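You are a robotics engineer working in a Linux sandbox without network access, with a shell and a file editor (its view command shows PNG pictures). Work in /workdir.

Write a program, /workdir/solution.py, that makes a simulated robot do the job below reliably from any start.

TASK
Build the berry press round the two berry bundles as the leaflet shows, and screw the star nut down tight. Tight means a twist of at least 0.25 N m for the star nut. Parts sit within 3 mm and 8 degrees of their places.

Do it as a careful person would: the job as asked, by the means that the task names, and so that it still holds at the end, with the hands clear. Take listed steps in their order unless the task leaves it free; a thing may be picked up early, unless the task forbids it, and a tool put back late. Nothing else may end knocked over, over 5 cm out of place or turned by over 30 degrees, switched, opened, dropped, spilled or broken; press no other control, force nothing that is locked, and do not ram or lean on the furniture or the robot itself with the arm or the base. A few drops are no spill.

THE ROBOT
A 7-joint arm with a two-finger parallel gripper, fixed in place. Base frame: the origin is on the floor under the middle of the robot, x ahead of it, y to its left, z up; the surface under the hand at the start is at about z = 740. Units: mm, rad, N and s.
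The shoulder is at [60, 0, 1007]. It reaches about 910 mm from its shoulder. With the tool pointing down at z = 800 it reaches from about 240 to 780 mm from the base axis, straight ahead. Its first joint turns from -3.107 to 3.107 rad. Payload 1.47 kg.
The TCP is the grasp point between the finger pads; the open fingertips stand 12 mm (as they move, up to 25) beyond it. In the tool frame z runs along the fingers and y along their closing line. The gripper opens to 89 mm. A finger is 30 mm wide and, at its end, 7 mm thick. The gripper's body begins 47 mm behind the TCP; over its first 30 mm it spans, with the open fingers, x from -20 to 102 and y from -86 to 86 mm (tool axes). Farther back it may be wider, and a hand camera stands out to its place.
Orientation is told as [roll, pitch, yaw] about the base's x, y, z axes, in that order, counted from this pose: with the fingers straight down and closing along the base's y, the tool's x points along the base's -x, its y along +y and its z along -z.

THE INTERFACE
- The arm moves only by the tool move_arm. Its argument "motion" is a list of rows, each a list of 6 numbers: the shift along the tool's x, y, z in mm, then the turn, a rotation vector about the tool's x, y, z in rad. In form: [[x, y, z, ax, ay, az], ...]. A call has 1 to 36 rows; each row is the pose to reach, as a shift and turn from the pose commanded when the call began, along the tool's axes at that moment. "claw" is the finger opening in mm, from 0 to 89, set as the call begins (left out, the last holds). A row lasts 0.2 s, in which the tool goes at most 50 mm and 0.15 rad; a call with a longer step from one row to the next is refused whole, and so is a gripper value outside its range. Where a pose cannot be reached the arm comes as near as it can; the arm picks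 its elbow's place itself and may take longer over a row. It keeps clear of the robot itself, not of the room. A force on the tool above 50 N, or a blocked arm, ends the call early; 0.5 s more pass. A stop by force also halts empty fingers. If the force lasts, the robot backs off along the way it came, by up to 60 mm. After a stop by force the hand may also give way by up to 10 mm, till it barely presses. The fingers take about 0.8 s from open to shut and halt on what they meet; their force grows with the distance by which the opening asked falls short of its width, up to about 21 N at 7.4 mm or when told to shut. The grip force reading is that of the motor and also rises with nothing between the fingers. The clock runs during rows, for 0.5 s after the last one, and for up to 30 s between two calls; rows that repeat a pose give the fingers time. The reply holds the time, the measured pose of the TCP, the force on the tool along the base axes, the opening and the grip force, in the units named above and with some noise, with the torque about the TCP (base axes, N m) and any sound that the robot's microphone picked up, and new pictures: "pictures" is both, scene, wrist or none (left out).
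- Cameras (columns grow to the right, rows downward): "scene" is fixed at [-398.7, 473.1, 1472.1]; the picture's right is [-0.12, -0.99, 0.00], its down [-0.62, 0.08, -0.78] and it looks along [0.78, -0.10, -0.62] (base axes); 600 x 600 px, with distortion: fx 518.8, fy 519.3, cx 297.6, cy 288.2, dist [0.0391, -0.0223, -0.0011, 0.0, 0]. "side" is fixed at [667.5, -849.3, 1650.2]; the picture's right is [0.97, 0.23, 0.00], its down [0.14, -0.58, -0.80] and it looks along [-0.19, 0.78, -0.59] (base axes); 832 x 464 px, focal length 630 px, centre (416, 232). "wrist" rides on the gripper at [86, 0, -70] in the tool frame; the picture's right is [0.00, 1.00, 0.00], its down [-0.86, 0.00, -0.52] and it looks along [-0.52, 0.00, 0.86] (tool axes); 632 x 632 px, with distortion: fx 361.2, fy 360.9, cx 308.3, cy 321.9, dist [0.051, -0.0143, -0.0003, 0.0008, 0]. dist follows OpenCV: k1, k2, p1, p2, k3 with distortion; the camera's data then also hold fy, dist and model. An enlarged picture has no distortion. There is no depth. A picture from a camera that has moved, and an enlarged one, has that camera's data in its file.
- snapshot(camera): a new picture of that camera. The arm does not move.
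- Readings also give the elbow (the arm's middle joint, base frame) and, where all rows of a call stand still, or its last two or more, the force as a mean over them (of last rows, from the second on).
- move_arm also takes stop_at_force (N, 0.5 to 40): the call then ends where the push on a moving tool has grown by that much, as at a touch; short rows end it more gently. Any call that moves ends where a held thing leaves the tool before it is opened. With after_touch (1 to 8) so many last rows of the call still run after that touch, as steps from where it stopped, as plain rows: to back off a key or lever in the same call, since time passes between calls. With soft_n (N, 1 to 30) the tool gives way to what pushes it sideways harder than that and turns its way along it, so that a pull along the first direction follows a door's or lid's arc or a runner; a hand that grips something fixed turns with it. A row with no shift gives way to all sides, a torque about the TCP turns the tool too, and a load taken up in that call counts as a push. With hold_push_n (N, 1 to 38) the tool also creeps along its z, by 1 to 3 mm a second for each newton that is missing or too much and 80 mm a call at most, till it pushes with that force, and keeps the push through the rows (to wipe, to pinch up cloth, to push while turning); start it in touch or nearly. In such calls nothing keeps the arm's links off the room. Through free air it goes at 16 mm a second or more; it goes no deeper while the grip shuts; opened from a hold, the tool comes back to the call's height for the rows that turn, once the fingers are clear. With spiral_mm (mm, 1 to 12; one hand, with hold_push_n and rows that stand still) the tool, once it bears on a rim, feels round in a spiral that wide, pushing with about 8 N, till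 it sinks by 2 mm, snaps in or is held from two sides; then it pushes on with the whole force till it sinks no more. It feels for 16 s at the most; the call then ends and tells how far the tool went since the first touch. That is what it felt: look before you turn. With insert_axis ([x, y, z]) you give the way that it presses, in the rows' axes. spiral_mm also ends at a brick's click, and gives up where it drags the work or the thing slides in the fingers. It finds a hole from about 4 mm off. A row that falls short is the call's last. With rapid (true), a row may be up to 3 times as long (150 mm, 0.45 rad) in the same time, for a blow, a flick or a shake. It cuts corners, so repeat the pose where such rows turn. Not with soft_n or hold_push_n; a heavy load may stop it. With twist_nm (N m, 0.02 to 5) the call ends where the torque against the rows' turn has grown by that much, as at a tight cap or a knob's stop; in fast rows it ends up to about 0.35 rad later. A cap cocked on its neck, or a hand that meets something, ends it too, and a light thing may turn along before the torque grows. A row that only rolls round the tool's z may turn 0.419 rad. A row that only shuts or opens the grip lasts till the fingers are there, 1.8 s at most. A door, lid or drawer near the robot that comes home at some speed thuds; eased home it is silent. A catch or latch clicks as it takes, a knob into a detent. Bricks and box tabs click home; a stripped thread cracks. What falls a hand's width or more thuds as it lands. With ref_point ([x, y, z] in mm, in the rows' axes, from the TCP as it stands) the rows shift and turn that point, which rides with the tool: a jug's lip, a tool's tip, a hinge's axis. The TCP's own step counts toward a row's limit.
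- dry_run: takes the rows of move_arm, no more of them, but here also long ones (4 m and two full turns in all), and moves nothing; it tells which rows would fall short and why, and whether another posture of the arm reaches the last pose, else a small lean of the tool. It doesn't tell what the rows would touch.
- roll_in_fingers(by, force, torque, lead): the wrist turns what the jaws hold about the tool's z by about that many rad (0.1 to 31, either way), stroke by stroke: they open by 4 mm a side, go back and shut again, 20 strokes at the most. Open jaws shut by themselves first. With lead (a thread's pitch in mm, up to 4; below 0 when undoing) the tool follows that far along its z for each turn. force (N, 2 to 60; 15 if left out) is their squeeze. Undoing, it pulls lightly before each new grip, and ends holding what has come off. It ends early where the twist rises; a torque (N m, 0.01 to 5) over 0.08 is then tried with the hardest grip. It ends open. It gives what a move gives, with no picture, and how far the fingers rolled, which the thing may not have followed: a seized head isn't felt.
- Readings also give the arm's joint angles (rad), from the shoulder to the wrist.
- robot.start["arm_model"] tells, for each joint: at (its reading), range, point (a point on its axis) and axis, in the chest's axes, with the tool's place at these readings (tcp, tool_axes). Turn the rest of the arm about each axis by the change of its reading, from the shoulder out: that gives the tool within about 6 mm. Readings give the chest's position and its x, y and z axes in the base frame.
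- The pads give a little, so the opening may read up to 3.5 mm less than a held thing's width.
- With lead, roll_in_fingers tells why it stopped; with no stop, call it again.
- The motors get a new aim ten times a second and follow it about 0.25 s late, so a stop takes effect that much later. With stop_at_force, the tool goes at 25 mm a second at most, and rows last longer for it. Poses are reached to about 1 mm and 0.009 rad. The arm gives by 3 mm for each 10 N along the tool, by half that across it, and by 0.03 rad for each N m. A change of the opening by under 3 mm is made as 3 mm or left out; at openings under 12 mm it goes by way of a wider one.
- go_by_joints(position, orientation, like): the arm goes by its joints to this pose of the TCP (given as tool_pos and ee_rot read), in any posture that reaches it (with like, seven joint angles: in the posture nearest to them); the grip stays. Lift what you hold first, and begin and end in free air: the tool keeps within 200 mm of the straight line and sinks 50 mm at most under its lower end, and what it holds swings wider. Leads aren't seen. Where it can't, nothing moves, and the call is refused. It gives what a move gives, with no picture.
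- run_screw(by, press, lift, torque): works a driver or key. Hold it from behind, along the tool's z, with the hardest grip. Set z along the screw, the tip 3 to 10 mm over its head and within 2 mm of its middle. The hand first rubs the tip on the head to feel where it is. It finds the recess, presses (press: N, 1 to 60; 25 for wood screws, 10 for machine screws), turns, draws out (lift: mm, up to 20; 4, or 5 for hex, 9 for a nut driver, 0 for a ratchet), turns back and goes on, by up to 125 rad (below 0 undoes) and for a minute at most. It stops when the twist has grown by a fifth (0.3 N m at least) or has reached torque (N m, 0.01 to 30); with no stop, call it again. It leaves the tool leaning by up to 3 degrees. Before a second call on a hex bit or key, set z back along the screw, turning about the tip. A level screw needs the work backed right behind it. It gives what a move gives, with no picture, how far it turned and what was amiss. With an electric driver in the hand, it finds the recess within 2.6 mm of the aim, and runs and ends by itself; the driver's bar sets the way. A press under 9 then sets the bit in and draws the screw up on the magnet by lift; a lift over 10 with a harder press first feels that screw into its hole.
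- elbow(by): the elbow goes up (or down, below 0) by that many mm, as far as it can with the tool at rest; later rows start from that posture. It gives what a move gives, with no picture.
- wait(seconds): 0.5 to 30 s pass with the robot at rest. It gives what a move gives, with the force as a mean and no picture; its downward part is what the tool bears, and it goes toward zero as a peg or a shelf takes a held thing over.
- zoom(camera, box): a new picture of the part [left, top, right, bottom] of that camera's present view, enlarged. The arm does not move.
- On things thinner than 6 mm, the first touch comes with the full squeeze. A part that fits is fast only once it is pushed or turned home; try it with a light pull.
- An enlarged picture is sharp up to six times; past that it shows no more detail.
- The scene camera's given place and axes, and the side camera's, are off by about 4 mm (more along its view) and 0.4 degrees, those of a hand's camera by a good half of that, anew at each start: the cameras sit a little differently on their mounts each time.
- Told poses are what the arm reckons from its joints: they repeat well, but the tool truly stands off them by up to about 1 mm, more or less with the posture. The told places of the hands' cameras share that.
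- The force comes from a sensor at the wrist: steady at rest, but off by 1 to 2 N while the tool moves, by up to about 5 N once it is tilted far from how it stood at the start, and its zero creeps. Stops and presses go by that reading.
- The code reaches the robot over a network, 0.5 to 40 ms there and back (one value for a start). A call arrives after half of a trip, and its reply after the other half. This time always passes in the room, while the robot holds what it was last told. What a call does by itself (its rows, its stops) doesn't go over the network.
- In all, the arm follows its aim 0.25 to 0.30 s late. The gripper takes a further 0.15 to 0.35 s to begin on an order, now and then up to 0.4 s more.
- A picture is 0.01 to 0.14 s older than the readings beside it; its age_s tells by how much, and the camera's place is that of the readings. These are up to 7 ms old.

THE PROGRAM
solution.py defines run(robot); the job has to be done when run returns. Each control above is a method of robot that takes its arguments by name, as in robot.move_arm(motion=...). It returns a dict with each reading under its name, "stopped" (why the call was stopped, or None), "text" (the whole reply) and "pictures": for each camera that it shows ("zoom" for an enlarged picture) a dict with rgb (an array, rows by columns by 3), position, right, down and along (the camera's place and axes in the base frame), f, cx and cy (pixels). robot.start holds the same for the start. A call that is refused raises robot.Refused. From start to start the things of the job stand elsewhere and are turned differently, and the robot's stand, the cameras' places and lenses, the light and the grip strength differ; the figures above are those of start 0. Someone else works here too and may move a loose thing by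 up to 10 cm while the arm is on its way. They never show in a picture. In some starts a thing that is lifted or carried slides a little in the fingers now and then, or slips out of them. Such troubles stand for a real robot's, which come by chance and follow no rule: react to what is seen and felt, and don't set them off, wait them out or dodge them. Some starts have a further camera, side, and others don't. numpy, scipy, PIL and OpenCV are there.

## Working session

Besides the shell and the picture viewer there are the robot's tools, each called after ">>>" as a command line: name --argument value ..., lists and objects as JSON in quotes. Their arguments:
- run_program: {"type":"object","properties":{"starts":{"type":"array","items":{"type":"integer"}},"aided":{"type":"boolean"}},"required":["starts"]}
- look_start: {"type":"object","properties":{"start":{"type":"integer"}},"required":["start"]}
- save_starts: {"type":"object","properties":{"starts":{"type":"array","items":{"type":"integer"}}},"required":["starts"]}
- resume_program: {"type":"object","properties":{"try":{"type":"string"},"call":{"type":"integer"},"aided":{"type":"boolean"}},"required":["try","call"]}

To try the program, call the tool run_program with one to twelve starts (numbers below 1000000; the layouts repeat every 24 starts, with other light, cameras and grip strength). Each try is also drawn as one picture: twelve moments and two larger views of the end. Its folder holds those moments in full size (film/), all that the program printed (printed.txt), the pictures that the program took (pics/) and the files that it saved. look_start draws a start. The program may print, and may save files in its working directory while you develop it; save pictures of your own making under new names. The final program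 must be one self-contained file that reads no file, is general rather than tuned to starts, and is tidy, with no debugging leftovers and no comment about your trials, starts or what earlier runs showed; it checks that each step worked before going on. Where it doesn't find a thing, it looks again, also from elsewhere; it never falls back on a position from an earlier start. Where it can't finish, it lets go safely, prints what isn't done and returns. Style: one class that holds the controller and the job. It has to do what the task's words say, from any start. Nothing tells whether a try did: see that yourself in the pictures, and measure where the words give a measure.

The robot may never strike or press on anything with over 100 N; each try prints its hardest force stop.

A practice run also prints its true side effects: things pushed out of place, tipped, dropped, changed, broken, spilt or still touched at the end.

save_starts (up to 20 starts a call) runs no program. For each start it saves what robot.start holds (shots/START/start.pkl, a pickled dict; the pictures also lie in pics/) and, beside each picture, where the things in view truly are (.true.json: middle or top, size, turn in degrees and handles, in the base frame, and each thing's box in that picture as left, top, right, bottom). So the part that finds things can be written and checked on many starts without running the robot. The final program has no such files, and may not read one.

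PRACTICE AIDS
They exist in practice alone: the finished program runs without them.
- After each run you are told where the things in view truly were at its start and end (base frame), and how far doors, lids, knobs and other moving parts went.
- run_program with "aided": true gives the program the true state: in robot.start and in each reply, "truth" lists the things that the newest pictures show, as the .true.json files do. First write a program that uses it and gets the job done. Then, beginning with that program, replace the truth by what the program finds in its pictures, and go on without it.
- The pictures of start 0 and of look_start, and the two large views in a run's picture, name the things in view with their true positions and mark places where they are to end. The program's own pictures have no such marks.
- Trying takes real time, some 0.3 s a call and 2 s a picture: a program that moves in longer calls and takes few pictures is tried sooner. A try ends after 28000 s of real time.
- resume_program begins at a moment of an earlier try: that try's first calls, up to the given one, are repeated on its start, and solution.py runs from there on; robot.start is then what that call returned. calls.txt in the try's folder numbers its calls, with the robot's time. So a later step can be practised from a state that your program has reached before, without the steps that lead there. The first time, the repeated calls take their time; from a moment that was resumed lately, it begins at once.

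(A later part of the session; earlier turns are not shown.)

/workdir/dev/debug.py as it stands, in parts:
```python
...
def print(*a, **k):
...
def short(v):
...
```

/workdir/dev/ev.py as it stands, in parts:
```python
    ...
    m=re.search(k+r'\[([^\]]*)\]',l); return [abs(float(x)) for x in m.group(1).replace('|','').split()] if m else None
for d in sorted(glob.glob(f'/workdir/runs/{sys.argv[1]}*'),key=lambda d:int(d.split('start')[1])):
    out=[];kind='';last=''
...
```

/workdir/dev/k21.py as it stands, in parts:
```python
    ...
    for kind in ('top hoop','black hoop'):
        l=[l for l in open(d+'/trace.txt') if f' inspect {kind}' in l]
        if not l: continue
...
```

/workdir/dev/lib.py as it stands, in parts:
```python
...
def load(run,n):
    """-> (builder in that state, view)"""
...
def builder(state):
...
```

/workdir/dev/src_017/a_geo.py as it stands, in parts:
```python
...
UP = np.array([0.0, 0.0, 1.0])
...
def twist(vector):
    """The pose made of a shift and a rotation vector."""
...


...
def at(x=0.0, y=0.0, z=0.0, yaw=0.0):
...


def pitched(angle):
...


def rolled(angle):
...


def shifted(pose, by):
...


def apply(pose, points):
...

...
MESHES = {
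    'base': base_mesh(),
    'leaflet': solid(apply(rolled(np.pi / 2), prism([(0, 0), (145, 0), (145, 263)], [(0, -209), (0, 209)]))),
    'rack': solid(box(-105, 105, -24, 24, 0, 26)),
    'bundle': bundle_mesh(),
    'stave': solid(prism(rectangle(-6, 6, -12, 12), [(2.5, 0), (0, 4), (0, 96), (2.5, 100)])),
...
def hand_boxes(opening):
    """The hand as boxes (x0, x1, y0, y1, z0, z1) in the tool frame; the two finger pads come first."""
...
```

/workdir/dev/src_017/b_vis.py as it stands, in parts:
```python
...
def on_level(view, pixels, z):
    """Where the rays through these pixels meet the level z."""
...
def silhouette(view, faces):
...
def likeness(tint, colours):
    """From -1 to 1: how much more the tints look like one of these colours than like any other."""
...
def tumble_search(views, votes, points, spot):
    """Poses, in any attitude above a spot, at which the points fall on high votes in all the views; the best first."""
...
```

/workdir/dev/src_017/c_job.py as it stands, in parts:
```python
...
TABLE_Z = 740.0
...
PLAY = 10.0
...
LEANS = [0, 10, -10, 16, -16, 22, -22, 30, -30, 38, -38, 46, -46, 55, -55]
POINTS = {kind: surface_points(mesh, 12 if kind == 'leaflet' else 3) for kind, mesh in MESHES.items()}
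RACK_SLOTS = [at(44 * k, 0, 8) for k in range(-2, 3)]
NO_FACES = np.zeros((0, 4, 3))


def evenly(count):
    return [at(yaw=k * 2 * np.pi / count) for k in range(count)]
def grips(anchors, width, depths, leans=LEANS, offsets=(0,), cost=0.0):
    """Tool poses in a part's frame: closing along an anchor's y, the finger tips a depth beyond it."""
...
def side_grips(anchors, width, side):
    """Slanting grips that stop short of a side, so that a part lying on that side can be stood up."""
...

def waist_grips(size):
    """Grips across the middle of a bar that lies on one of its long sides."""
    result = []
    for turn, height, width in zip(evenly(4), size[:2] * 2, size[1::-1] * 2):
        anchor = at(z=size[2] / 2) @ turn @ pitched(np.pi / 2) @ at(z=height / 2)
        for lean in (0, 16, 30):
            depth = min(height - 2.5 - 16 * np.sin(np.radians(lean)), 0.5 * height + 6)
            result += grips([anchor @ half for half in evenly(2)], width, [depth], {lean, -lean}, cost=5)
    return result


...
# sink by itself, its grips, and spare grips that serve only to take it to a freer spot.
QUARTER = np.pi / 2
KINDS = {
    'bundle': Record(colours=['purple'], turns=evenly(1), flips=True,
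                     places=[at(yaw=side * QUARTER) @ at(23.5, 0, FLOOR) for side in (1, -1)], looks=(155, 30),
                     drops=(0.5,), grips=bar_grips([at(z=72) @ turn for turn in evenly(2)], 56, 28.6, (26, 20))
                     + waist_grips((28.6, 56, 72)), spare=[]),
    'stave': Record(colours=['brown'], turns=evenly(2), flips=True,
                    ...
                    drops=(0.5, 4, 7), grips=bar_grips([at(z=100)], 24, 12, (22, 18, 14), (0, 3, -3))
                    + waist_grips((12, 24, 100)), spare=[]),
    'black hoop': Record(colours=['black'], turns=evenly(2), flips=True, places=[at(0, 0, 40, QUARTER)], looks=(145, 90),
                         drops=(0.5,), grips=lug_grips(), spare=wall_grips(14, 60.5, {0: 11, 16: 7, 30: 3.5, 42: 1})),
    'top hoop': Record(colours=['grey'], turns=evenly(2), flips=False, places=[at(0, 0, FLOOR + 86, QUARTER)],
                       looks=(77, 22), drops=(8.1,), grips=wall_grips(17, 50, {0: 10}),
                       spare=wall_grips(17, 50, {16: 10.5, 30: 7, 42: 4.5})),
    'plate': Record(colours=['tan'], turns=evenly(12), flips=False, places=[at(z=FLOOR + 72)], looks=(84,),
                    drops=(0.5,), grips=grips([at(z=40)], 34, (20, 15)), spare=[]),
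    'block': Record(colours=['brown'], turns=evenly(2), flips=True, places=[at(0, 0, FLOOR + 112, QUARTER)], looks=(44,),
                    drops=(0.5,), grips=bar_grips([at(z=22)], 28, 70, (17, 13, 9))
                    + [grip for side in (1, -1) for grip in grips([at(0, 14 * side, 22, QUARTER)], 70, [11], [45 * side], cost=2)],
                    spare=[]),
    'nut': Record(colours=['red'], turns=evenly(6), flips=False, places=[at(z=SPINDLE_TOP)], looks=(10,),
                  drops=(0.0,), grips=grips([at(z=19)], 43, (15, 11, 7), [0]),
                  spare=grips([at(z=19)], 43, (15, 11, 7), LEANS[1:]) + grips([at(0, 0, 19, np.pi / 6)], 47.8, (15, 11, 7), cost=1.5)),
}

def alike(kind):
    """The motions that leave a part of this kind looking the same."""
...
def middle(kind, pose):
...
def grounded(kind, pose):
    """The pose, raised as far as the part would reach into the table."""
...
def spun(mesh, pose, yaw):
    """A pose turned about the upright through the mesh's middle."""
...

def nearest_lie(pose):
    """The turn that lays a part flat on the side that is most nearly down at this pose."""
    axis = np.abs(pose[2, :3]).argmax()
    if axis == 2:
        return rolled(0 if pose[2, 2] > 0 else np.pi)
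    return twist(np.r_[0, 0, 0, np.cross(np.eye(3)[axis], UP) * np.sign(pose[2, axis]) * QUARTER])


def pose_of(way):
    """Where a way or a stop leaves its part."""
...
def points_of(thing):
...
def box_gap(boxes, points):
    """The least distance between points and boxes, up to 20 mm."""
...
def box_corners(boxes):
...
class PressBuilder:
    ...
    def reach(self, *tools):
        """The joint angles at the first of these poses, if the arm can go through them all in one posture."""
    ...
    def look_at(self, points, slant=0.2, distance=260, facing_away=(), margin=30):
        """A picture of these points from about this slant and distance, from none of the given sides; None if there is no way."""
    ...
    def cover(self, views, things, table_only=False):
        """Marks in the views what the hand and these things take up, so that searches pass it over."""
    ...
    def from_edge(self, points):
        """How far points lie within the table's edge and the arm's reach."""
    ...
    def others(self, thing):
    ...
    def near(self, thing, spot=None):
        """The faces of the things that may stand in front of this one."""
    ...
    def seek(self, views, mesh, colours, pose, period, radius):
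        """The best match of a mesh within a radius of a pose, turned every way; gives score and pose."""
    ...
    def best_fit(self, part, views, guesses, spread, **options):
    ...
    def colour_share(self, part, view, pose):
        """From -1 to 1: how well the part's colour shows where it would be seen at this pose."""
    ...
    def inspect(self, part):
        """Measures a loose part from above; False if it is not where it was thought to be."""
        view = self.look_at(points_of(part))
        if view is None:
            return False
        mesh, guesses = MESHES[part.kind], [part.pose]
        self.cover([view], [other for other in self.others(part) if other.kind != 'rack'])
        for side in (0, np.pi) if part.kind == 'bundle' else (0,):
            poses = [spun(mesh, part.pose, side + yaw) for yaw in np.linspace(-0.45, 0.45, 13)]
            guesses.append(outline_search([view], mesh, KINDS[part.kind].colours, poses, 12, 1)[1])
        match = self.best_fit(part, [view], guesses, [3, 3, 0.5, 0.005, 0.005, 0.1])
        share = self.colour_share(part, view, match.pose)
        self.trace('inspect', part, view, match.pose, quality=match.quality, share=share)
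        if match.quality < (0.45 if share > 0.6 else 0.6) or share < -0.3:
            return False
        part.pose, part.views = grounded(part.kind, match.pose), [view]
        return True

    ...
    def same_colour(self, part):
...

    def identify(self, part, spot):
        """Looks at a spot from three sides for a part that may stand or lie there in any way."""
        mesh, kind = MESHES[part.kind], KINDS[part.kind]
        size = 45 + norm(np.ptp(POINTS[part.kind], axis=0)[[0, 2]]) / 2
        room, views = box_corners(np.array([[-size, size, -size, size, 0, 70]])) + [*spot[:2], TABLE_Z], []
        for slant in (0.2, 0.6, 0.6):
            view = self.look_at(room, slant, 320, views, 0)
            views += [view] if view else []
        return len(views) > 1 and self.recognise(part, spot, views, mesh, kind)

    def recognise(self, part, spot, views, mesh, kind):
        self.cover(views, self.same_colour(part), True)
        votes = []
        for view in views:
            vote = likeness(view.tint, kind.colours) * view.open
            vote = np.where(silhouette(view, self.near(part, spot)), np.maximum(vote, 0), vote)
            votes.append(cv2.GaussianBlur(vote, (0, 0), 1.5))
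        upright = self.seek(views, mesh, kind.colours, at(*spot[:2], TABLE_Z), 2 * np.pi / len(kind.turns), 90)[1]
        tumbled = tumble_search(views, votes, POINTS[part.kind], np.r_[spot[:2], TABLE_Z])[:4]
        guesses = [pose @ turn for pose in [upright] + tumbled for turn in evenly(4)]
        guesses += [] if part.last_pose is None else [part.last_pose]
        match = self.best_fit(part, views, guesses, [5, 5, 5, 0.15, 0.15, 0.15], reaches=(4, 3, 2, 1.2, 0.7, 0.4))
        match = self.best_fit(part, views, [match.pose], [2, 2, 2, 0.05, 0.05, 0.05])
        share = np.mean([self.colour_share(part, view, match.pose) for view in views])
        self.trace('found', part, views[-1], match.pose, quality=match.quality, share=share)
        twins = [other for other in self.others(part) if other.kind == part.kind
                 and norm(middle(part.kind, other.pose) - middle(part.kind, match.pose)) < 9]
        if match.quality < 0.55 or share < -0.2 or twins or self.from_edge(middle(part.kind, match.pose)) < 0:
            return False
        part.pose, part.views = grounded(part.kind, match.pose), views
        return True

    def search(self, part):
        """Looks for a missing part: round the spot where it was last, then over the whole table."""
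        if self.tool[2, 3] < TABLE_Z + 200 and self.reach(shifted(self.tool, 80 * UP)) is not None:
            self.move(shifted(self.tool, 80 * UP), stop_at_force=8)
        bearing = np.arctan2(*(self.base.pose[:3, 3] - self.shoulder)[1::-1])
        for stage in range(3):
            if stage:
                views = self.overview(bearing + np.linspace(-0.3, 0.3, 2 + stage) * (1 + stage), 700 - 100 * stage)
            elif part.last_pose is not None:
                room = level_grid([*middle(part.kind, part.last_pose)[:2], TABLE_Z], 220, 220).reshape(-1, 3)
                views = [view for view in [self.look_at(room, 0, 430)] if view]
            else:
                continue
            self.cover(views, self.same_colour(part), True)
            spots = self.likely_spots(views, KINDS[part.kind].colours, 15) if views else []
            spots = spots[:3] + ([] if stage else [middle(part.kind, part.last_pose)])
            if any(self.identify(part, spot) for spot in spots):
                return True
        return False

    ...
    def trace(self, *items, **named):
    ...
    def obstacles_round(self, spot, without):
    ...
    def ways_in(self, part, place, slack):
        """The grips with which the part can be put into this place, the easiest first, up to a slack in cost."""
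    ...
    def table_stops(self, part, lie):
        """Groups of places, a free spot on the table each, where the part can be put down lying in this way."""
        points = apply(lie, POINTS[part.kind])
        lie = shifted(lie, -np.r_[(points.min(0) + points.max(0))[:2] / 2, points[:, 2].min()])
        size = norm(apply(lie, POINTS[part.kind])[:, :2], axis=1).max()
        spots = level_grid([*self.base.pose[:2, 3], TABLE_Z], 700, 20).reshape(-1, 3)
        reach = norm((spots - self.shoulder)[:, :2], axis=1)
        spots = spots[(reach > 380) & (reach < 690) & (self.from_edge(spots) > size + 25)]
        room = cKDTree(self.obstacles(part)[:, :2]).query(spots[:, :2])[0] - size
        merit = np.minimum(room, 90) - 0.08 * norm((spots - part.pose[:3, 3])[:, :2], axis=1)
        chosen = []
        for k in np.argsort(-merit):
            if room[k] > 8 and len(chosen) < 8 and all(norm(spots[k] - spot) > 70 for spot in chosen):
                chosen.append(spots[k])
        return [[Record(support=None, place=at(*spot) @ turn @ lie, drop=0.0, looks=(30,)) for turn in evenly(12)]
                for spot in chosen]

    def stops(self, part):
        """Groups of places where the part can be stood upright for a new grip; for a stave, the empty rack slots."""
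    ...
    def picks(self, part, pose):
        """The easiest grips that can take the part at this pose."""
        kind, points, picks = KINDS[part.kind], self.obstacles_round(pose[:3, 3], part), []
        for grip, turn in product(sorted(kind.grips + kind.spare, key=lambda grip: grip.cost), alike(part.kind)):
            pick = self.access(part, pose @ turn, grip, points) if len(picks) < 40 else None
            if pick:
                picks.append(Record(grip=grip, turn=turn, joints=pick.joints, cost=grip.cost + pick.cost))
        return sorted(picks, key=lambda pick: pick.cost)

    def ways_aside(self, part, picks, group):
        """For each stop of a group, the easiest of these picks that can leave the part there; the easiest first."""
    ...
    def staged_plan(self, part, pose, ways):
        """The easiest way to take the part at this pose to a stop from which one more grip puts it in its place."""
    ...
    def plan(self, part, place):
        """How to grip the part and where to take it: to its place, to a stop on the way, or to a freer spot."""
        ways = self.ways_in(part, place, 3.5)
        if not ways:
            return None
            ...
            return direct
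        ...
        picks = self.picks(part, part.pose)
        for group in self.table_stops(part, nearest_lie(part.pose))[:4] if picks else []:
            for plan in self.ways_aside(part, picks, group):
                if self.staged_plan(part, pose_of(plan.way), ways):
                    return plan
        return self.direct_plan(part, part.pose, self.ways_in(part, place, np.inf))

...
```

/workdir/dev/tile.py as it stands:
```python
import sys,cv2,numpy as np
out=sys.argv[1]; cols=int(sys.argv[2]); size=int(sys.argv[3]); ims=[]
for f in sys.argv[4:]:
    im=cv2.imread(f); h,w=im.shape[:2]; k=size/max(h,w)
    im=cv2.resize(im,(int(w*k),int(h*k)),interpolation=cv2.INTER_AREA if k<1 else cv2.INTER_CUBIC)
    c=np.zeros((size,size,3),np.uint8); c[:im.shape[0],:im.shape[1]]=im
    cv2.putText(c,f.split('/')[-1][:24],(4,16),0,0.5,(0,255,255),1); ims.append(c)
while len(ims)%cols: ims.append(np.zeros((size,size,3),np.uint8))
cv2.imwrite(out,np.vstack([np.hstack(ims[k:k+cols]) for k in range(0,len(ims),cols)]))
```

```bash
cd /workdir && python dev/tile.py dev/t.png 3 500 runs/019_start104/o0076.jpg runs/019_start104/o0082.jpg runs/019_start107/o0051.jpg runs/019_start107/o0082.jpg runs/019_start105/o0475.jpg runs/019_start109/o0538.jpg runs/019_start110/o0527.jpg runs/019_start110/o0545.jpg runs/019_start110/o0551.jpg
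```

```text
(no output)
```

View /workdir/dev/t.png

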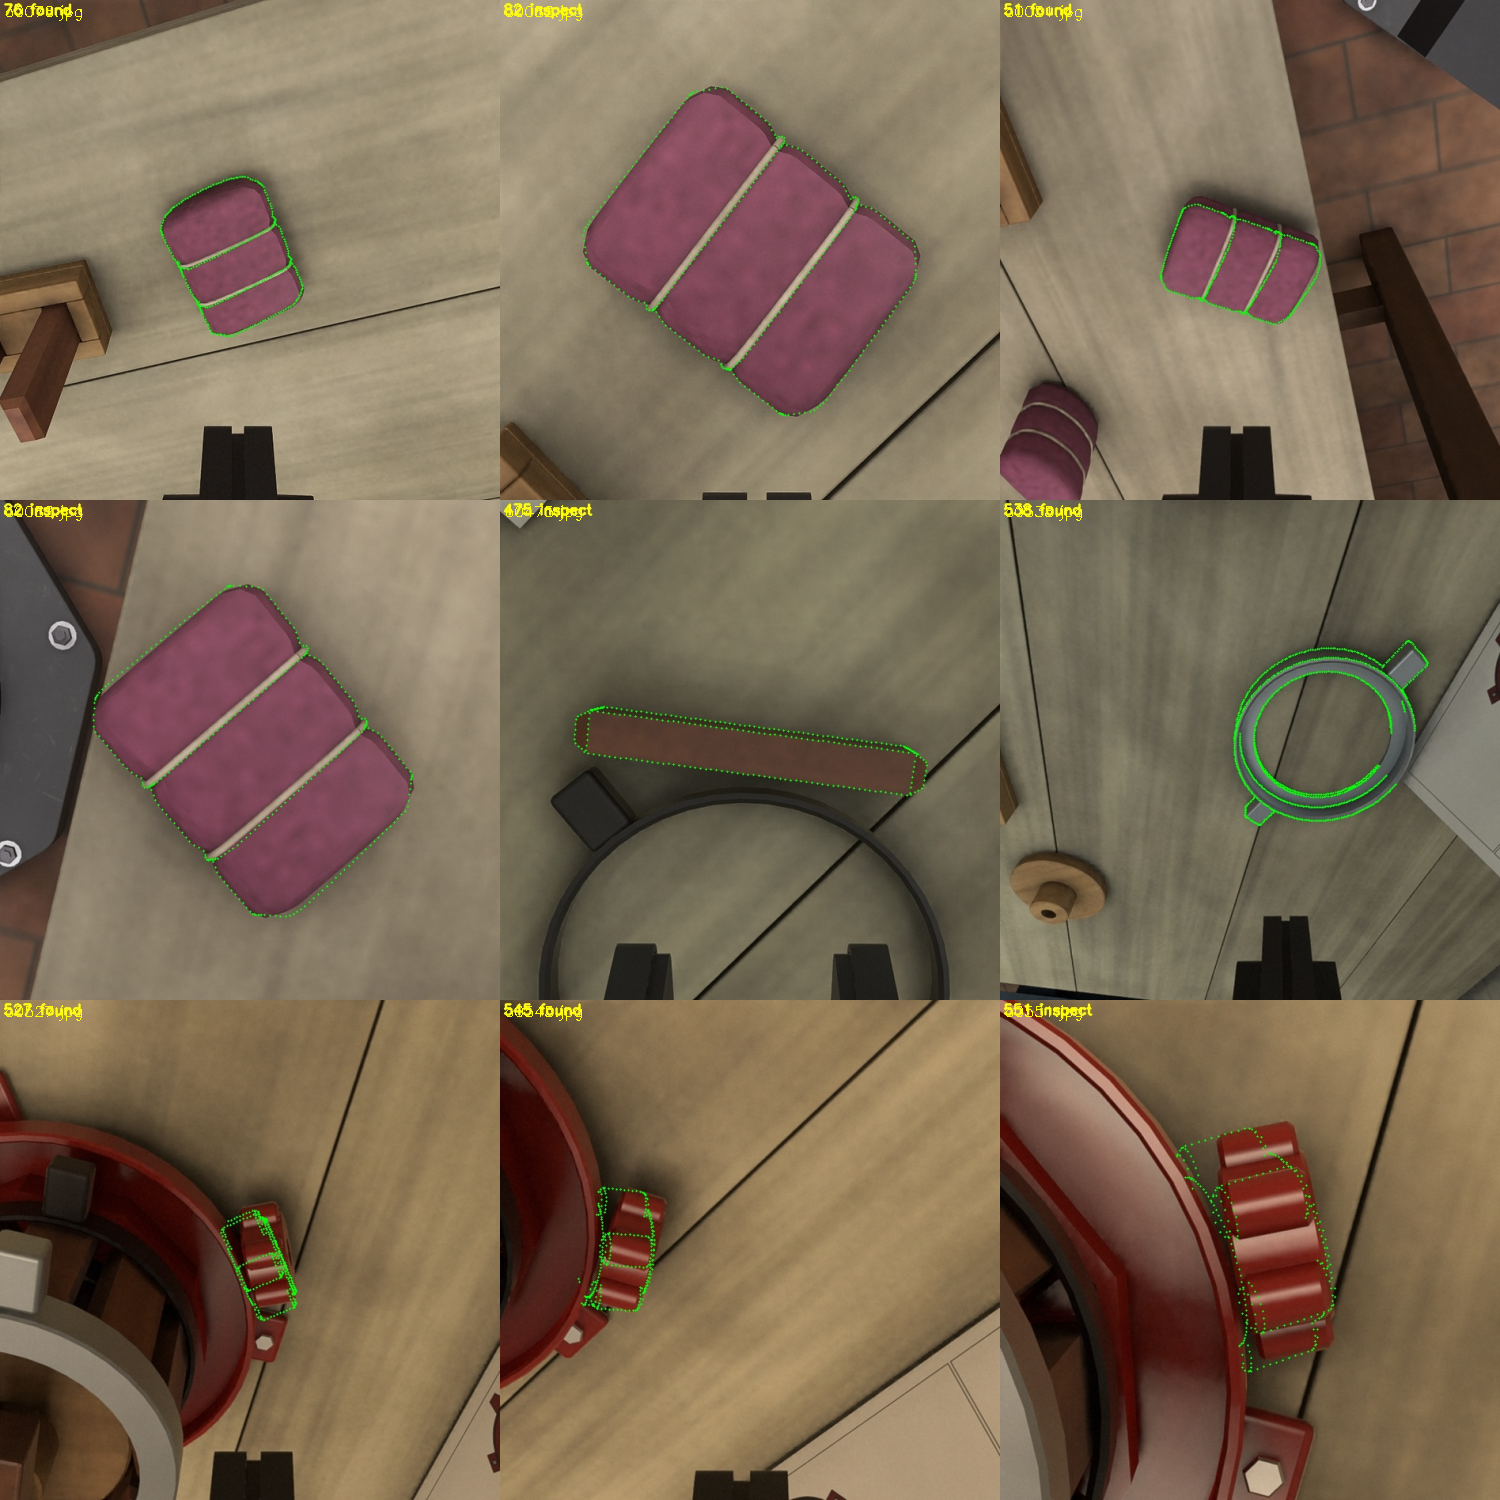

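```bash
cd /workdir && cat > dev/k30.py <<'EOF'
exec(open('/workdir/dev/lib.py').read())
for run,n in (('019_start104',82),('019_start107',82)):
    b=builder(f'{run}/s_end.pkl'); b.reading={'joint angles':np.zeros(7)}
    part=[t for t in b.things if t.kind=='bundle' and t.place is None][0]
    print(short(part.pose), part.pose[:3,:3].round(2), points_of(part)[:,2].min())
    place=KINDS['bundle'].places[1]
    ways=b.ways_in(part,place,3.5); print('ways',len(ways))
    picks=b.picks(part,part.pose); print('picks',len(picks),[(short(p.grip.tool),p.grip.width,round(p.cost,1)) for p in picks[:40:4]])
    for group in b.stops(part):
        print(short(group[0].place),len(b.ways_aside(part,picks,group)))
    for group in b.table_stops(part, nearest_lie(part.pose))[:4]:
        pl=b.ways_aside(part,picks,group); print('lie',short(group[0].place),len(pl),[len(b.picks(part,pose_of(p.way))) for p in pl],[bool(b.staged_plan(part,pose_of(p.way),ways)) for p in pl])
EOF
python dev/k30.py
```

```text
<120 554 756 y-40 t90> [[ 0.2   0.75 -0.62]
 [-0.17 -0.6  -0.78]
 [-0.96  0.27  0.01]] 740.183052898059
ways 32
picks 0 []
<97 583 740 y0 t0> 0
<157 623 740 y0 t0> 0
<37 543 740 y0 t0> 0
<37 623 740 y0 t0> 0
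<97 663 740 y0 t0> 0
<237 603 740 y0 t0> 0
<-23 583 740 y0 t0> 0
<297 563 740 y0 t0> 0
lie <41 583 754 y0 t90> 0 [] []
lie <101 623 754 y0 t90> 0 [] []
lie <41 663 754 y0 t90> 0 [] []
lie <181 623 754 y0 t90> 0 [] []
<152 337 760 y-80 t90> [[ 0.07 -0.16  0.99]
 [-0.37  0.91  0.17]
 [-0.93 -0.37  0.  ]] 743.5683850758563
ways 14
picks 0 []
<163 399 740 y0 t0> 0
<123 459 740 y0 t0> 0
<203 459 740 y0 t0> 0
<163 519 740 y0 t0> 0
<243 519 740 y0 t0> 0
<203 579 740 y0 t0> 0
<303 559 740 y0 t0> 0
<263 619 740 y0 t0> 0
lie <127 419 754 y0 t90> 0 [] []
lie <87 479 754 y0 t90> 0 [] []
lie <167 479 754 y0 t90> 0 [] []
lie <127 539 754 y0 t90> 0 [] []
```

```bash
cd /workdir && python - <<'EOF'
p='src/c_job.py'; s=open(p).read()
def rep(a,b,n=1):
    global s
    assert s.count(a)==n,(s.count(a),a)
    s=s.replace(a,b)
rep('''NO_FACES = np.zeros((0, 4, 3))
''','''NO_FACES = np.zeros((0, 4, 3))
QUARTER = np.pi / 2
LIES = [at(), rolled(np.pi), rolled(QUARTER), rolled(-QUARTER), pitched(QUARTER), pitched(-QUARTER)]
''')
rep('''QUARTER = np.pi / 2
KINDS = {''','''KINDS = {''')
rep('''def waist_grips(size):
    """Grips across the middle of a bar that lies on one of its long sides."""
    result = []
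    for turn, height, width in zip(evenly(4), size[:2] * 2, size[1::-1] * 2):
        anchor = at(z=size[2] / 2) @ turn @ pitched(np.pi / 2) @ at(z=height / 2)
        for lean in (0, 16, 30):
            depth = min(height - 2.5 - 16 * np.sin(np.radians(lean)), 0.5 * height + 6)
            result += grips([anchor @ half for half in evenly(2)], width, [depth], {lean, -lean}, cost=5)
    return result
''','''def waist_grips(waist, width, thickness, cost=5):
    """Grips across a bar that lies on one of its long sides, at a point on its axis."""
    result = []
    for turn, height, across in zip(evenly(4), (thickness, width) * 2, (width, thickness) * 2):
        anchor = waist @ turn @ pitched(QUARTER) @ at(z=height / 2)
        for lean in (0, 16, 30):
            depth = min(height - 2.5 - 16 * np.sin(np.radians(lean)), 0.5 * height + 6)
            result += grips([anchor @ half for half in evenly(2)], across, [depth], {lean, -lean}, cost=cost)
    return result


def rolled_bundle_grips():
    """Grips on a bundle that has come to rest askew on its rounded side: level across it, or from end to end."""
    result = []
    for yaw in np.radians([-22, -11, 11, 22]):
        outline = apply(at(yaw=-yaw), POINTS['bundle'])[:, :2]
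        foot, (thickness, width) = at(yaw=yaw) @ at(*(outline.min(0) + outline.max(0)) / 2), np.ptp(outline, axis=0)
        result += side_grips([foot @ at(z=46) @ half for half in evenly(2)], width, thickness / 2)
        result += waist_grips(foot @ at(z=36), width, thickness, 6)
    sides = [at(z=36) @ turn @ pitched(QUARTER) @ at(0, 0, 14, QUARTER) for turn in evenly(2)]
    return result + grips(sides, 72, (19, 15), LEANS[:9], cost=6)


def tumbled_nut_grips():
    """Grips on a nut that stands on two lobes, and slanting ones that stand it so or lay it flat."""
    rim = at(z=9.5) @ rolled(-QUARTER) @ at(yaw=QUARTER)
    return (side_grips([rim @ at(z=4.5) @ half for half in evenly(2)], 47.8, 9.5)
            + grips([rim @ at(z=21.5) @ half for half in evenly(2)], 47.8, [27], LEANS[:7], (0, 7, -7), cost=3)
            + grips([rim @ at(0, 0, 21.5, QUARTER) @ half for half in evenly(2)], 19, (18, 12), cost=3)
            + grips([rolled(np.pi)], 43, (15, 11), LEANS[:9], cost=3))
''')
rep('''                     + waist_grips((28.6, 56, 72)), spare=[]),''','''                     + waist_grips(at(z=36), 56, 28.6), spare=rolled_bundle_grips(), lies=LIES[:2] + LIES[4:]),''')
rep('''                    + waist_grips((12, 24, 100)), spare=[]),''','''                    + waist_grips(at(z=50), 24, 12),
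                    spare=waist_grips(at(z=75), 24, 12, 6) + waist_grips(at(z=100), 24, 12, 7), lies=LIES),''')
rep('''{0: 11, 16: 7, 30: 3.5, 42: 1})),''','''{0: 11, 16: 7, 30: 3.5, 42: 1}), lies=LIES[:2]),''')
rep('''{16: 10.5, 30: 7, 42: 4.5})),''','''{16: 10.5, 30: 7, 42: 4.5}), lies=LIES[:2]),''')
rep('''grips([at(z=40)], 34, (20, 15)), spare=[]),''','''grips([at(z=40)], 34, (20, 15)), spare=[], lies=LIES[:2]),''')
rep('''cost=2)],
                    spare=[]),''','''cost=2)],
                    spare=[], lies=LIES),''')
rep('''47.8, (15, 11, 7), cost=1.5)),''','''47.8, (15, 11, 7), cost=1.5)
                  + tumbled_nut_grips(), lies=LIES[:4]),''')
rep('''def nearest_lie(pose):
    """The turn that lays a part flat on the side that is most nearly down at this pose."""
    axis = np.abs(pose[2, :3]).argmax()
    if axis == 2:
        return rolled(0 if pose[2, 2] > 0 else np.pi)
    return twist(np.r_[0, 0, 0, np.cross(np.eye(3)[axis], UP) * np.sign(pose[2, axis]) * QUARTER])
''','''def nearest_lies(kind, pose):
    """The different ways in which a part can rest on the table, the one nearest to this pose first."""
    lies = []
    for lie in sorted((lie @ turn for lie in KINDS[kind].lies for turn in KINDS[kind].turns),
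                      key=lambda lie: -lie[2, :3] @ pose[2, :3]):
        if not any((other @ turn)[2, :3] @ lie[2, :3] > 0.99 for other in lies for turn in alike(kind)):
            lies.append(lie)
    return lies


def resting(kind, lie, spot):
    """The pose of a part that lies in this way on the table, its middle over a spot."""
    points = apply(lie, POINTS[kind])
    return shifted(lie, np.r_[spot[:2] - (points.min(0) + points.max(0))[:2] / 2, TABLE_Z - points[:, 2].min()])
''')
rep('''        points = apply(lie, POINTS[part.kind])
        lie = shifted(lie, -np.r_[(points.min(0) + points.max(0))[:2] / 2, points[:, 2].min()])
        size = norm(apply(lie, POINTS[part.kind])[:, :2], axis=1).max()
''','''        size = norm(apply(resting(part.kind, lie, np.zeros(2)), POINTS[part.kind])[:, :2], axis=1).max()
''')
rep('''place=at(*spot) @ turn @ lie, drop=0.0, looks=(30,)) for turn in evenly(12)]
                for spot in chosen]''','''place=resting(part.kind, turn @ lie, spot), drop=0.0, looks=(30,))
                 for turn in evenly(12)] for spot in chosen]''')
rep('''        for group in self.table_stops(part, nearest_lie(part.pose))[:4] if picks else []:
            for plan in self.ways_aside(part, picks, group):
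                if self.staged_plan(part, pose_of(plan.way), ways):
                    return plan
''','''        for lie in nearest_lies(part.kind, part.pose)[:2] if picks else []:
            for group in self.table_stops(part, lie)[:4]:
                for plan in self.ways_aside(part, picks, group):
                    if self.staged_plan(part, pose_of(plan.way), ways):
                        return plan
''')
rep('''self.table_stops(part, nearest_lie(part.pose))
''','''self.table_stops(part, nearest_lies(part.kind, part.pose)[0])
''')
open(p,'w').write(s)
EOF
sed -i '/^def resting/,$d' dev/lib.py && sed -i 's/nearest_lie(part.pose)/nearest_lies(part.kind,part.pose)[0]/' dev/k30.py && cat > dev/k31.py <<'EOF'
exec(open('/workdir/dev/lib.py').read())
def show(p): return short(p and [p.way.grip.tool,p.way.grip.width,p.way.support and p.way.support.kind,pose_of(p.way),p.cost])
for run,n,kind in (('019_start104',82,'bundle'),('019_start107',82,'bundle'),('019_start105',475,'stave'),('019_start110',551,'nut')):
    b,v=load(run,n); b.reading={'joint angles':np.zeros(7)}
    part=[t for t in b.things if t.kind==kind and t.place is None][0]
    place=KINDS[kind].places[-1]
    for _ in range(4):
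        t=time.time(); p=b.plan(part,place); print(run,short(part.pose),show(p),round(time.time()-t))
        if p is None or p.way.support is b.base: break
        part.pose=pose_of(p.way)
EOF
python dev/k31.py
```

```text
019_start104 <120 555 756 y-40 t90> [<-17 3 36 y-11 t90> 55.45 None <109 601 754 y-150 t90> 7.14] 4
019_start104 <109 601 754 y-150 t90> [<-15 0 50 y180 t45> 56 None <120 605 740 y30 t0> 6.15] 2
019_start104 <120 605 740 y30 t0> [<-1 0 68 y-0 t10> 56 base <534 286 762 y-45 t0> 0.88] 1
019_start107 <152 337 760 y-80 t90> [<-17 3 36 y140 t90> 55.45 None <181 450 754 y-120 t90> 7.49] 4
019_start107 <181 450 754 y-120 t90> [<-15 0 45 y-0 t55> 56 None <185 458 740 y-30 t0> 6.77] 2
019_start107 <185 458 740 y-30 t0> [<-1 0 68 y-0 t10> 56 base <639 183 762 y-45 t0> 0.97] 2
019_start105 <561 409 752 y172 t90> None 32
019_start110 <499 351 767 y165 t70> [<-0 19 17 y90 t80> 47.80 None <405 461 761 y-150 t90> 5.84] 23
019_start110 <405 461 761 y-150 t90> [<-0 14 29 y-90 t55> 47.80 None <401 469 740 y-120 t0> 6.62] 2
019_start110 <401 469 740 y-120 t0> [<0 0 28 y180 t0> 43 base <481 269 908 y-15 t0> 0.96] 0
```

```bash
cd /workdir && cat > dev/k32.py <<'EOF'
exec(open('/workdir/dev/lib.py').read())
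for run,n,kind in (('019_start104',82,'bundle'),('019_start107',82,'bundle'),('019_start105',475,'stave')):
    b,v=load(run,n); b.reading={'joint angles':np.zeros(7)}
    part=[t for t in b.things if t.kind==kind and t.place is None][0]
    pts=b.obstacles_round(part.pose[:3,3],part); K=KINDS[kind]; rows=[]
    for g,turn in product(K.grips+K.spare,alike(kind)):
        tool=part.pose@turn@g.tool
        if tool[2,2]>-0.3: continue
        boxes=hand_boxes(g.width+PLAY)
        table=apply(tool,box_corners(boxes))[:,2].min()-740
        if table<0: continue
        rows.append((round(g.width,1),round(np.degrees(np.arccos(-tool[2,2]))),round(np.degrees(np.arctan2(tool[1,2],tool[0,2]))),round(table,1),round(box_gap(boxes,apply(inv(tool),pts)),1),round(box_gap(boxes,apply(inv(g.tool),POINTS[kind])),1),b.reach(tool,tool@at(z=-65),shifted(tool,30*UP)) is not None))
    print(run,len(rows)); 
    for r in sorted(set(rows)):
        if r[1]>32 or kind=='stave': print('  ',*r)
EOF
python dev/k32.py | head -120
```

```text
019_start104 90
   55.4 35 45 1.9 20.0 5.0 True
   55.4 36 -122 1.7 20.0 5.0 True
   55.4 45 47 1.6 20.0 5.0 True
   55.4 46 -124 1.5 20.0 5.0 False
   55.4 55 48 1.4 20.0 5.0 False
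   55.4 56 -126 1.2 20.0 5.0 False
   72 37 -39 6.6 20.0 5.0 True
   72 37 -39 9.8 20.0 5.0 True
   72 45 -39 6.4 20.0 5.0 True
   72 45 -39 9.2 20.0 5.0 True
019_start107 106
   54.3 35 -170 7.6 0.0 5.0 True
   54.3 35 10 7.5 20.0 5.0 False
   54.3 45 -170 1.7 0.0 5.0 True
   54.3 45 -170 7.4 0.0 5.0 True
   54.3 45 10 1.7 20.0 5.0 False
   54.3 45 10 7.3 20.0 5.0 False
   54.3 55 -170 7.1 0.0 5.0 True
   54.3 55 10 7.0 20.0 5.0 False
   55.4 36 -155 1.5 0.0 5.0 True
   55.4 36 -155 1.5 0.6 5.0 True
   55.4 36 -5 1.5 20.0 5.0 False
   55.4 46 -159 0.4 0.0 5.0 True
   55.4 46 -159 1.2 0.0 5.0 True
   55.4 46 -1 0.4 20.0 5.0 False
   55.4 46 -1 1.2 20.0 5.0 False
   55.4 56 -163 1.0 0.0 5.0 True
   55.4 56 2 1.0 20.0 5.0 False
   72 38 -80 10.5 20.0 5.0 True
   72 38 -80 13.7 20.0 5.0 True
   72 44 -80 3.0 20.0 5.0 True
   72 44 -80 5.9 20.0 5.0 True
   72 44 -80 10.4 20.0 5.0 True
   72 44 -80 13.2 20.0 5.0 True
   72 52 -80 10.5 20.0 5.0 True
   72 52 -80 13.0 20.0 5.0 True
019_start105 148
   12 0 -64 5.9 0.0 5.0 False
   12 0 -64 5.9 0.0 5.0 True
   12 0 -64 6.0 0.0 5.0 True
   12 0 -64 6.1 0.0 5.0 True
   12 0 -64 6.2 0.0 5.0 True
   12 0 -64 6.2 0.2 5.0 True
   12 16 -97 3.1 0.0 5.0 False
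   12 16 -97 3.2 0.0 5.0 False
   12 16 -97 3.3 0.0 5.0 False
   12 16 -97 3.3 1.1 5.0 True
   12 16 82 3.1 0.0 5.0 True
   12 16 82 3.2 0.0 5.0 True
   12 16 82 3.3 0.0 5.0 True
   12 16 82 3.4 0.0 5.0 True
   12 25 -97 2.5 0.0 5.0 False
   12 25 82 2.6 0.0 5.0 True
   12 25 82 2.7 0.0 5.0 True
   12 30 -97 4.2 0.0 5.0 False
   12 30 -97 4.3 0.0 5.0 False
   12 30 -97 4.4 0.0 5.0 False
   12 30 -97 4.5 1.9 5.0 False
   12 30 82 4.3 0.0 5.0 True
   12 30 82 4.4 0.0 5.0 True
   12 30 82 4.5 0.0 5.0 True
   12 35 -97 2.5 0.0 5.0 False
   12 35 82 2.6 0.0 5.0 True
   12 35 82 2.7 0.0 5.0 True
   12 45 -97 0.0 0.0 5.0 False
   12 45 -97 0.1 0.0 5.0 False
   12 45 -97 2.5 0.0 5.0 False
   12 45 82 0.9 0.0 5.0 True
   12 45 82 1.0 0.0 5.0 True
   12 45 82 2.7 0.0 5.0 True
   12 55 -97 2.5 0.0 5.0 False
   12 55 82 2.7 0.0 5.0 True
```

```bash
cd /workdir && python - <<'EOF'
p='src/c_job.py'; s=open(p).read()
def rep(a,b,n=1):
    global s
    assert s.count(a)==n,(s.count(a),a)
    s=s.replace(a,b)
a=s.index('def rolled_bundle_grips'); b=s.index('def tumbled_nut_grips')
s=s[:a]+'''def level_grips(bundle_pose):
    """Grips, level with the table, on a bundle that has rolled askew on its rounded side."""
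    yaw = np.arctan2(bundle_pose[2, 1], bundle_pose[2, 0])
    if abs(bundle_pose[2, 2]) > 0.5 or not 0.03 < abs(np.sin(yaw)) < 0.6:
        return []
    outline = apply(at(yaw=-yaw), POINTS['bundle'])[:, :2]
    waist, (thickness, width) = at(0, 0, 36, yaw) @ at(*(outline.min(0) + outline.max(0)) / 2), np.ptp(outline, axis=0)
    ends = [waist @ flip @ at(z=10) @ half for flip in LIES[:2] for half in evenly(2)]
    sides = [waist @ pitched(QUARTER) @ at(0, 0, thickness / 2, QUARTER) @ half for half in evenly(2)]
    return (side_grips(ends, width, thickness / 2) + waist_grips(waist, width, thickness)
            + grips(sides, 72, (20, 15), LEANS[:7], cost=6))


'''+s[b:]
rep("spare=rolled_bundle_grips(), lies","spare=[], lies")
rep('''            result += grips([anchor @ half for half in evenly(2)], across, [depth], {lean, -lean}, cost=cost)
''','''            depths = [depth, 8] if depth > 12 and height < 25 else [depth]
            result += grips([anchor @ half for half in evenly(2)], across, depths, {lean, -lean}, cost=cost)
''')
rep('''        for grip, turn in product(sorted(kind.grips + kind.spare, key=lambda grip: grip.cost), alike(part.kind)):
''','''        known = kind.grips + kind.spare + (level_grips(pose) if part.kind == 'bundle' else [])
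        for grip, turn in product(sorted(known, key=lambda grip: grip.cost), alike(part.kind)):
''')
open(p,'w').write(s)
EOF
python dev/k31.py
```

```text
019_start104 <120 555 756 y-40 t90> [<-14 3 50 y165 t45> 55.21 None <99 586 740 y60 t0> 5.93] 2
019_start104 <99 586 740 y60 t0> [<-1 0 68 y-0 t10> 56 base <534 286 762 y-45 t0> 0.88] 1
019_start107 <152 337 760 y-80 t90> [<-18 -6 36 y112 t90> 72 None <194 437 754 y-150 t90> 6.17] 4
019_start107 <194 437 754 y-150 t90> [<-15 0 50 y180 t45> 56 None <185 438 740 y-30 t0> 6.29] 2
019_start107 <185 438 740 y-30 t0> [<-1 0 68 y-0 t10> 56 base <639 183 762 y-45 t0> 0.97] 1
019_start105 <561 409 752 y172 t90> [<0 29 50 y-90 t90> 12 None <357 545 752 y-150 t90> 8.74] 23
019_start105 <357 545 752 y-150 t90> [<-0 -20 84 y-90 t45> 12 rack <341 292 748 y128 t0> 10.99] 13
019_start105 <341 292 748 y128 t0> [<-0 -7 109 y-90 t38> 12 base <598 292 762 y27 t0> 5.47] 12
019_start110 <499 351 767 y165 t70> [<-0 19 17 y90 t80> 47.80 None <405 461 761 y-150 t90> 5.84] 21
019_start110 <405 461 761 y-150 t90> [<-0 14 29 y-90 t55> 47.80 None <401 469 740 y-120 t0> 6.62] 2
019_start110 <401 469 740 y-120 t0> [<0 0 28 y180 t0> 43 base <481 269 908 y-15 t0> 0.96] 0
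```

```bash
cd /workdir && python - <<'EOF'
p='src/c_job.py'; s=open(p).read()
def rep(a,b,n=1):
    global s
    assert s.count(a)==n,(s.count(a),a)
    s=s.replace(a,b)
a=s.index('    def identify(self'); b=s.index('    def search(self')
s=s[:a]+'''    def identify(self, part, spot):
        """Looks at a spot from three sides for a part that may stand or lie there in any way."""
        size = 45 + norm(np.ptp(POINTS[part.kind], axis=0)[[0, 2]]) / 2
        room, views = box_corners(np.array([[-size, size, -size, size, 0, 70]])) + [*spot[:2], TABLE_Z], []
        for slant in (0.2, 0.6, 0.6):
            view = self.look_at(room, slant, 320, views, 0)
            views += [view] if view else []
        return len(views) > 1 and self.recognise(part, spot, views)

    def guess_poses(self, part, spot, views):
        """Poses near a spot at which the part would fill its colour in the views: resting on the table, or in any way."""
        colours, votes = KINDS[part.kind].colours, []
        self.cover(views, self.same_colour(part), True)
        for view in views:
            vote = likeness(view.tint, colours) * view.open
            vote = np.where(silhouette(view, self.near(part, spot)), np.maximum(vote, 0), vote)
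            votes.append(cv2.GaussianBlur(vote, (0, 0), 1.5))
        tumbled = tumble_search(views, votes, POINTS[part.kind], np.r_[spot[:2], TABLE_Z])[:4]
        at_rest = [self.seek(views, MESHES[part.kind], colours, resting(part.kind, lie, spot), 2 * np.pi, 90)[1]
                   for lie in nearest_lies(part.kind, at())]
        guesses = [pose @ turn for pose in tumbled for turn in evenly(4)]
        guesses += [spun(MESHES[part.kind], pose, yaw) for pose in at_rest for yaw in (0, np.pi)]
        return guesses + ([] if part.last_pose is None else [part.last_pose])

    def recognise(self, part, spot, views):
        options = dict(spread=[5, 5, 5, 0.15, 0.15, 0.15], reaches=(4, 3, 2, 1.2, 0.7, 0.4))
        match = self.best_fit(part, views, self.guess_poses(part, spot, views), **options)
        random = np.random.default_rng(0)
        for _ in range(3):
            if match.quality < 0.88:
                pivot = at(*middle(part.kind, match.pose))
                jolts = [twist(jolt) for jolt in random.normal(0, [2, 2, 3, 0.15, 0.15, 0.15], (8, 6))]
                match = self.best_fit(part, views, [pivot @ jolt @ inv(pivot) @ match.pose for jolt in [at()] + jolts], **options)
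        match = self.best_fit(part, views, [match.pose], [2, 2, 2, 0.05, 0.05, 0.05])
        share = np.mean([self.colour_share(part, view, match.pose) for view in views])
        self.trace('found', part, views[-1], match.pose, quality=match.quality, share=share)
        twins = [other for other in self.others(part) if other.kind == part.kind
                 and norm(middle(part.kind, other.pose) - middle(part.kind, match.pose)) < 9]
        if match.quality < 0.55 or share < -0.2 or twins or self.from_edge(middle(part.kind, match.pose)) < 0:
            return False
        part.pose, part.views = grounded(part.kind, match.pose), views
        return True

'''+s[b:]
open(p,'w').write(s)
EOF
cat > dev/k33.py <<'EOF'
# replay recognise at the 'found' events of runs
exec(open('/workdir/dev/lib.py').read())
import re,os
os.makedirs('/tmp/k33',exist_ok=True); os.chdir('/tmp/k33')
for d in sorted(glob.glob(f'/workdir/runs/{sys.argv[1]}*'))[int(sys.argv[2])::int(sys.argv[3])]:
    run=d.split('/')[-1]; ns=sorted(int(f[-8:-4]) for f in glob.glob(d+'/v*.pkl'))
    for l in open(d+'/trace.txt'):
        m=re.match(r'#(\d+) t\d+ found ([a-z ]+) quality=([\d.]+)',l)
        if not m: continue
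        n,kind=int(m.group(1)),m.group(2); k=ns.index(n)
        loaded=[load(run,x) for x in ns[k-2:k+1]]; b=loaded[-1][0]; views=[v for _,v in loaded]
        part=[t for t in b.things if t.kind==kind and t.pose is None][0]
        spot=on_level(views[0],np.array(views[0].tone.shape[1::-1])/2,775)
        print(run[4:],'was',m.group(3),end=' '); t=time.time(); ok=b.recognise(part,spot,views)
EOF
(python -u dev/k33.py 019 0 2 > /tmp/a.txt 2>&1 &  python -u dev/k33.py 019 1 2 > /tmp/b.txt 2>&1; wait); cat /tmp/a.txt /tmp/b.txt | sed 's/ t0 found//; s/quality=/q/' | cut -c1-150
```

```text
start100 was 0.92 #51 bundle q0.92 share=0.69 <164 385 740 y-170 t0> | err [0.38 0.27 -0.43] yaw -0 tilt 180/0
start100 was 0.44 #324 stave q0.53 share=-0.35 <597 495 769 y-153 t44> | err [122.63 107.74 -6.46] yaw -36 tilt 0/44
start100 was 0.93 #333 stave q0.93 share=0.98 <390 212 746 y25 t90> | err [-1.21 0.11 -0.34] yaw 14 tilt 90/90
start100 was 0.86 #348 stave q0.91 share=0.98 <152 490 848 y-36 t7> | err [-0.63 0.18 -0.13] yaw -0 tilt 7/173
start100 was 0.93 #452 stave q0.93 share=0.98 <425 200 746 y169 t90> | err [-0.55 -0.55 -0.44] yaw 11 tilt 90/90
start100 was 0.81 #608 plate q0.81 share=0.96 <770 70 739 y-35 t0> | err [-1.18 -0.11 -0.66] yaw -30 tilt 0/0
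start100 was 0.90 #687 nut q0.89 share=0.64 <313 309 739 y46 t1>
start102 was 0.84 #48 bundle q0.83 share=0.70 <327 569 740 y-32 t0> | err [-1.46 0.59 0.01] yaw 0 tilt 0/0
start102 was 0.87 #199 stave q0.87 share=0.96 <386 468 752 y-83 t90> | err [-0.94 0.03 -0.26] yaw -0 tilt 90/90
start102 was 0.94 #406 stave q0.94 share=0.99 <694 -100 848 y130 t0> | err [0.22 0.80 -0.10] yaw 0 tilt 0/180
start102 was 0.83 #537 black hoop q0.69 share=0.26 <509 422 771 y153 t14> | err [-0.92 0.66 -0.78] yaw 32 tilt 14/166
start102 was 0.80 #614 top hoop q0.80 share=0.92 <721 157 739 y54 t0> | err [-0.67 0.70 -0.32] yaw -0 tilt 0/0
start102 was 0.74 #672 plate q0.74 share=0.96 <739 97 739 y56 t0> | err [-0.17 0.31 -0.86] yaw -49 tilt 0/0
start104 was 0.79 #76 bundle q0.93 share=0.70 <120 555 755 y-38 t90> | err [1.37 -0.24 0.42] yaw -0 tilt 90/90
start106 was 0.95 #175 stave q0.95 share=0.99 <316 498 746 y-92 t90> | err [0.07 0.42 0.05] yaw 11 tilt 90/90
start106 was 0.94 #340 stave q0.94 share=0.68 <603 260 862 y171 t0> | err [0.05 0.12 -0.13] yaw -0 tilt 0/180
start106 was 0.96 #426 black hoop q0.96 share=0.95 <433 541 754 y111 t0> | err [-0.10 -0.76 -0.19] yaw 0 tilt 0/180
start106 was 0.96 #453 black hoop q0.96 share=0.97 <440 538 754 y-67 t0> | err [-0.59 0.24 -0.28] yaw -0 tilt 0/180
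start106 was 0.88 #534 plate q0.87 share=0.95 <884 -134 740 y-160 t0> | err [-0.28 -0.28 -0.17] yaw 8 tilt 0/0
start106 was 0.94 #587 block q0.94 share=0.89 <355 331 739 y149 t1> | err [-0.51 -0.07 -0.62] yaw 0 tilt 180/1
start108 was 0.93 #133 stave q0.93 share=0.88 <579 356 762 y-81 t0> | err [-0.06 0.52 0.12] yaw 0 tilt 0/0
start108 was 0.91 #317 stave q0.91 share=0.98 <430 368 848 y150 t0> | err [0.57 0.44 -0.05] yaw -0 tilt 0/180
start108 was 0.84 #454 top hoop q0.84 share=0.89 <816 167 739 y61 t0> | err [0.66 0.63 -0.01] yaw 0 tilt 0/0
start108 was 0.80 #512 plate q0.80 share=0.95 <898 -47 740 y19 t0> | err [0.02 0.71 -0.16] yaw -36 tilt 0/0
start110 was 0.88 #251 stave q0.87 share=0.98 <597 -5 748 y137 t0> | err [0.00 0.40 0.34] yaw 0 tilt 0/0
start110 was 0.84 #353 stave q0.84 share=0.97 <695 -94 748 y-42 t0> | err [-0.50 -0.05 -0.07] yaw -0 tilt 0/0
start110 was 0.12 #518 nut q0.21 share=-0.67 <877 489 760 y138 t32>
start110 was 0.53 #527 nut q0.66 share=0.42 <499 356 761 y158 t89>
start110 was 0.47 #536 nut q0.51 share=-0.62 <655 438 764 y135 t81>
start110 was 0.56 #545 nut q0.69 share=0.38 <499 356 761 y159 t90>
start101 was 0.39 #72 bundle q0.81 share=0.70 <611 477 755 y135 t90> | err [1.61 -0.65 0.15] yaw 1 tilt 90/90
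start101 was 0.51 #81 bundle q0.55 share=-0.58 <643 603 766 y42 t90> | err [83.80 123.28 11.35] yaw -92 tilt 90/90
start101 was 0.43 #90 bundle q0.52 share=-0.61 <797 459 749 y60 t56> | err [226.77 -20.24 14.89] yaw -74 tilt 90/56
start101 was 0.92 #99 bundle q0.92 share=0.71 <560 428 755 y133 t90> | err [1.79 -0.32 0.02] yaw -1 tilt 90/90
start101 was 0.92 #277 stave q0.92 share=0.97 <378 230 750 y167 t72> | err [1.22 0.38 -0.78] yaw -0 tilt 108/72
start101 was 0.85 #441 stave q0.85 share=0.88 <817 -127 748 y-65 t0> | err [0.24 -1.33 -0.15] yaw -0 tilt 0/0
start101 was 0.83 #550 black hoop q0.83 share=0.89 <383 675 739 y50 t0> | err [2.12 0.45 -0.70] yaw -1 tilt 0/0
start103 was 0.93 #282 stave q0.93 share=0.98 <126 365 752 y137 t90> | err [0.31 -0.43 0.45] yaw -0 tilt 90/90
start103 was 0.93 #393 stave q0.93 share=0.99 <208 435 745 y117 t90> | err [-0.04 -1.47 -0.55] yaw 82 tilt 90/90
start103 was 0.50 #472 black hoop q0.45 share=-0.36 <647 583 807 y-156 t81> | err [212.83 20.44 60.92] yaw 60 tilt 0/81
start103 was 0.85 #481 black hoop q0.85 share=0.90 <433 555 739 y-36 t0> | err [-0.34 -0.65 -1.35] yaw -0 tilt 0/0
start103 was 0.83 #538 top hoop q0.83 share=0.93 <642 282 739 y-7 t0> | err [3.24 31.25 -0.72] yaw -0 tilt 0/0
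start105 was 0.92 #96 bundle q0.92 share=0.83 <332 554 739 y-91 t0> | err [0.06 0.09 -0.51] yaw -1 tilt 0/0
start105 was 0.54 #156 stave q0.53 share=-0.28 <748 447 743 y-55 t18> | err [168.45 -1.70 38.39] yaw -47 tilt 90/18
start105 was 0.87 #165 stave q0.87 share=0.97 <573 507 751 y-8 t90> | err [-0.12 -0.08 -0.46] yaw 0 tilt 90/90
start105 was 0.49 #270 stave q0.51 share=-0.26 <742 454 742 y110 t17> | err [162.79 4.67 38.09] yaw -62 tilt 90/17
start105 was 0.93 #279 stave q0.92 share=0.98 <420 340 745 y-162 t90> | err [-0.51 -0.19 -0.99] yaw 5 tilt 90/90
start105 was 0.80 #582 plate q0.81 share=0.96 <836 -35 739 y137 t0> | err [-0.09 -0.28 -0.51] yaw 35 tilt 0/0
start107 was 0.65 #51 bundle q0.89 share=0.69 <152 337 757 y-80 t90> | err [-0.96 2.15 1.64] yaw 0 tilt 90/90
start109 was 0.86 #53 bundle q0.86 share=0.75 <501 391 762 y134 t0> | err [0.38 -1.08 0.35] yaw -1 tilt 0/0
start109 was 0.92 #211 stave q0.92 share=0.94 <325 448 752 y-40 t90> | err [0.65 -0.73 0.43] yaw 0 tilt 90/90
start109 was 0.95 #297 stave q0.95 share=0.97 <462 201 747 y-16 t90> | err [0.47 -1.21 0.37] yaw -69 tilt 90/90
start109 was 0.87 #538 top hoop q0.87 share=0.93 <748 319 757 y110 t0> | err [-0.07 -0.67 0.60] yaw 0 tilt 180/180
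start111 was 0.91 #153 stave q0.91 share=1.00 <452 212 748 y75 t0> | err [-0.12 -0.15 0.04] yaw 0 tilt 0/0
start111 was 0.89 #383 stave q0.89 share=0.98 <644 -194 746 y46 t76> | err [0.13 -0.33 -0.15] yaw -0 tilt 76/76
start111 was 0.76 #528 top hoop q0.76 share=0.91 <679 -208 739 y-151 t0> | err [-0.35 -0.18 -0.14] yaw 0 tilt 0/0
start111 was 0.94 #615 block q0.94 share=0.82 <540 130 740 y115 t0> | err [-0.44 0.30 -0.04] yaw 0 tilt 0/0
```

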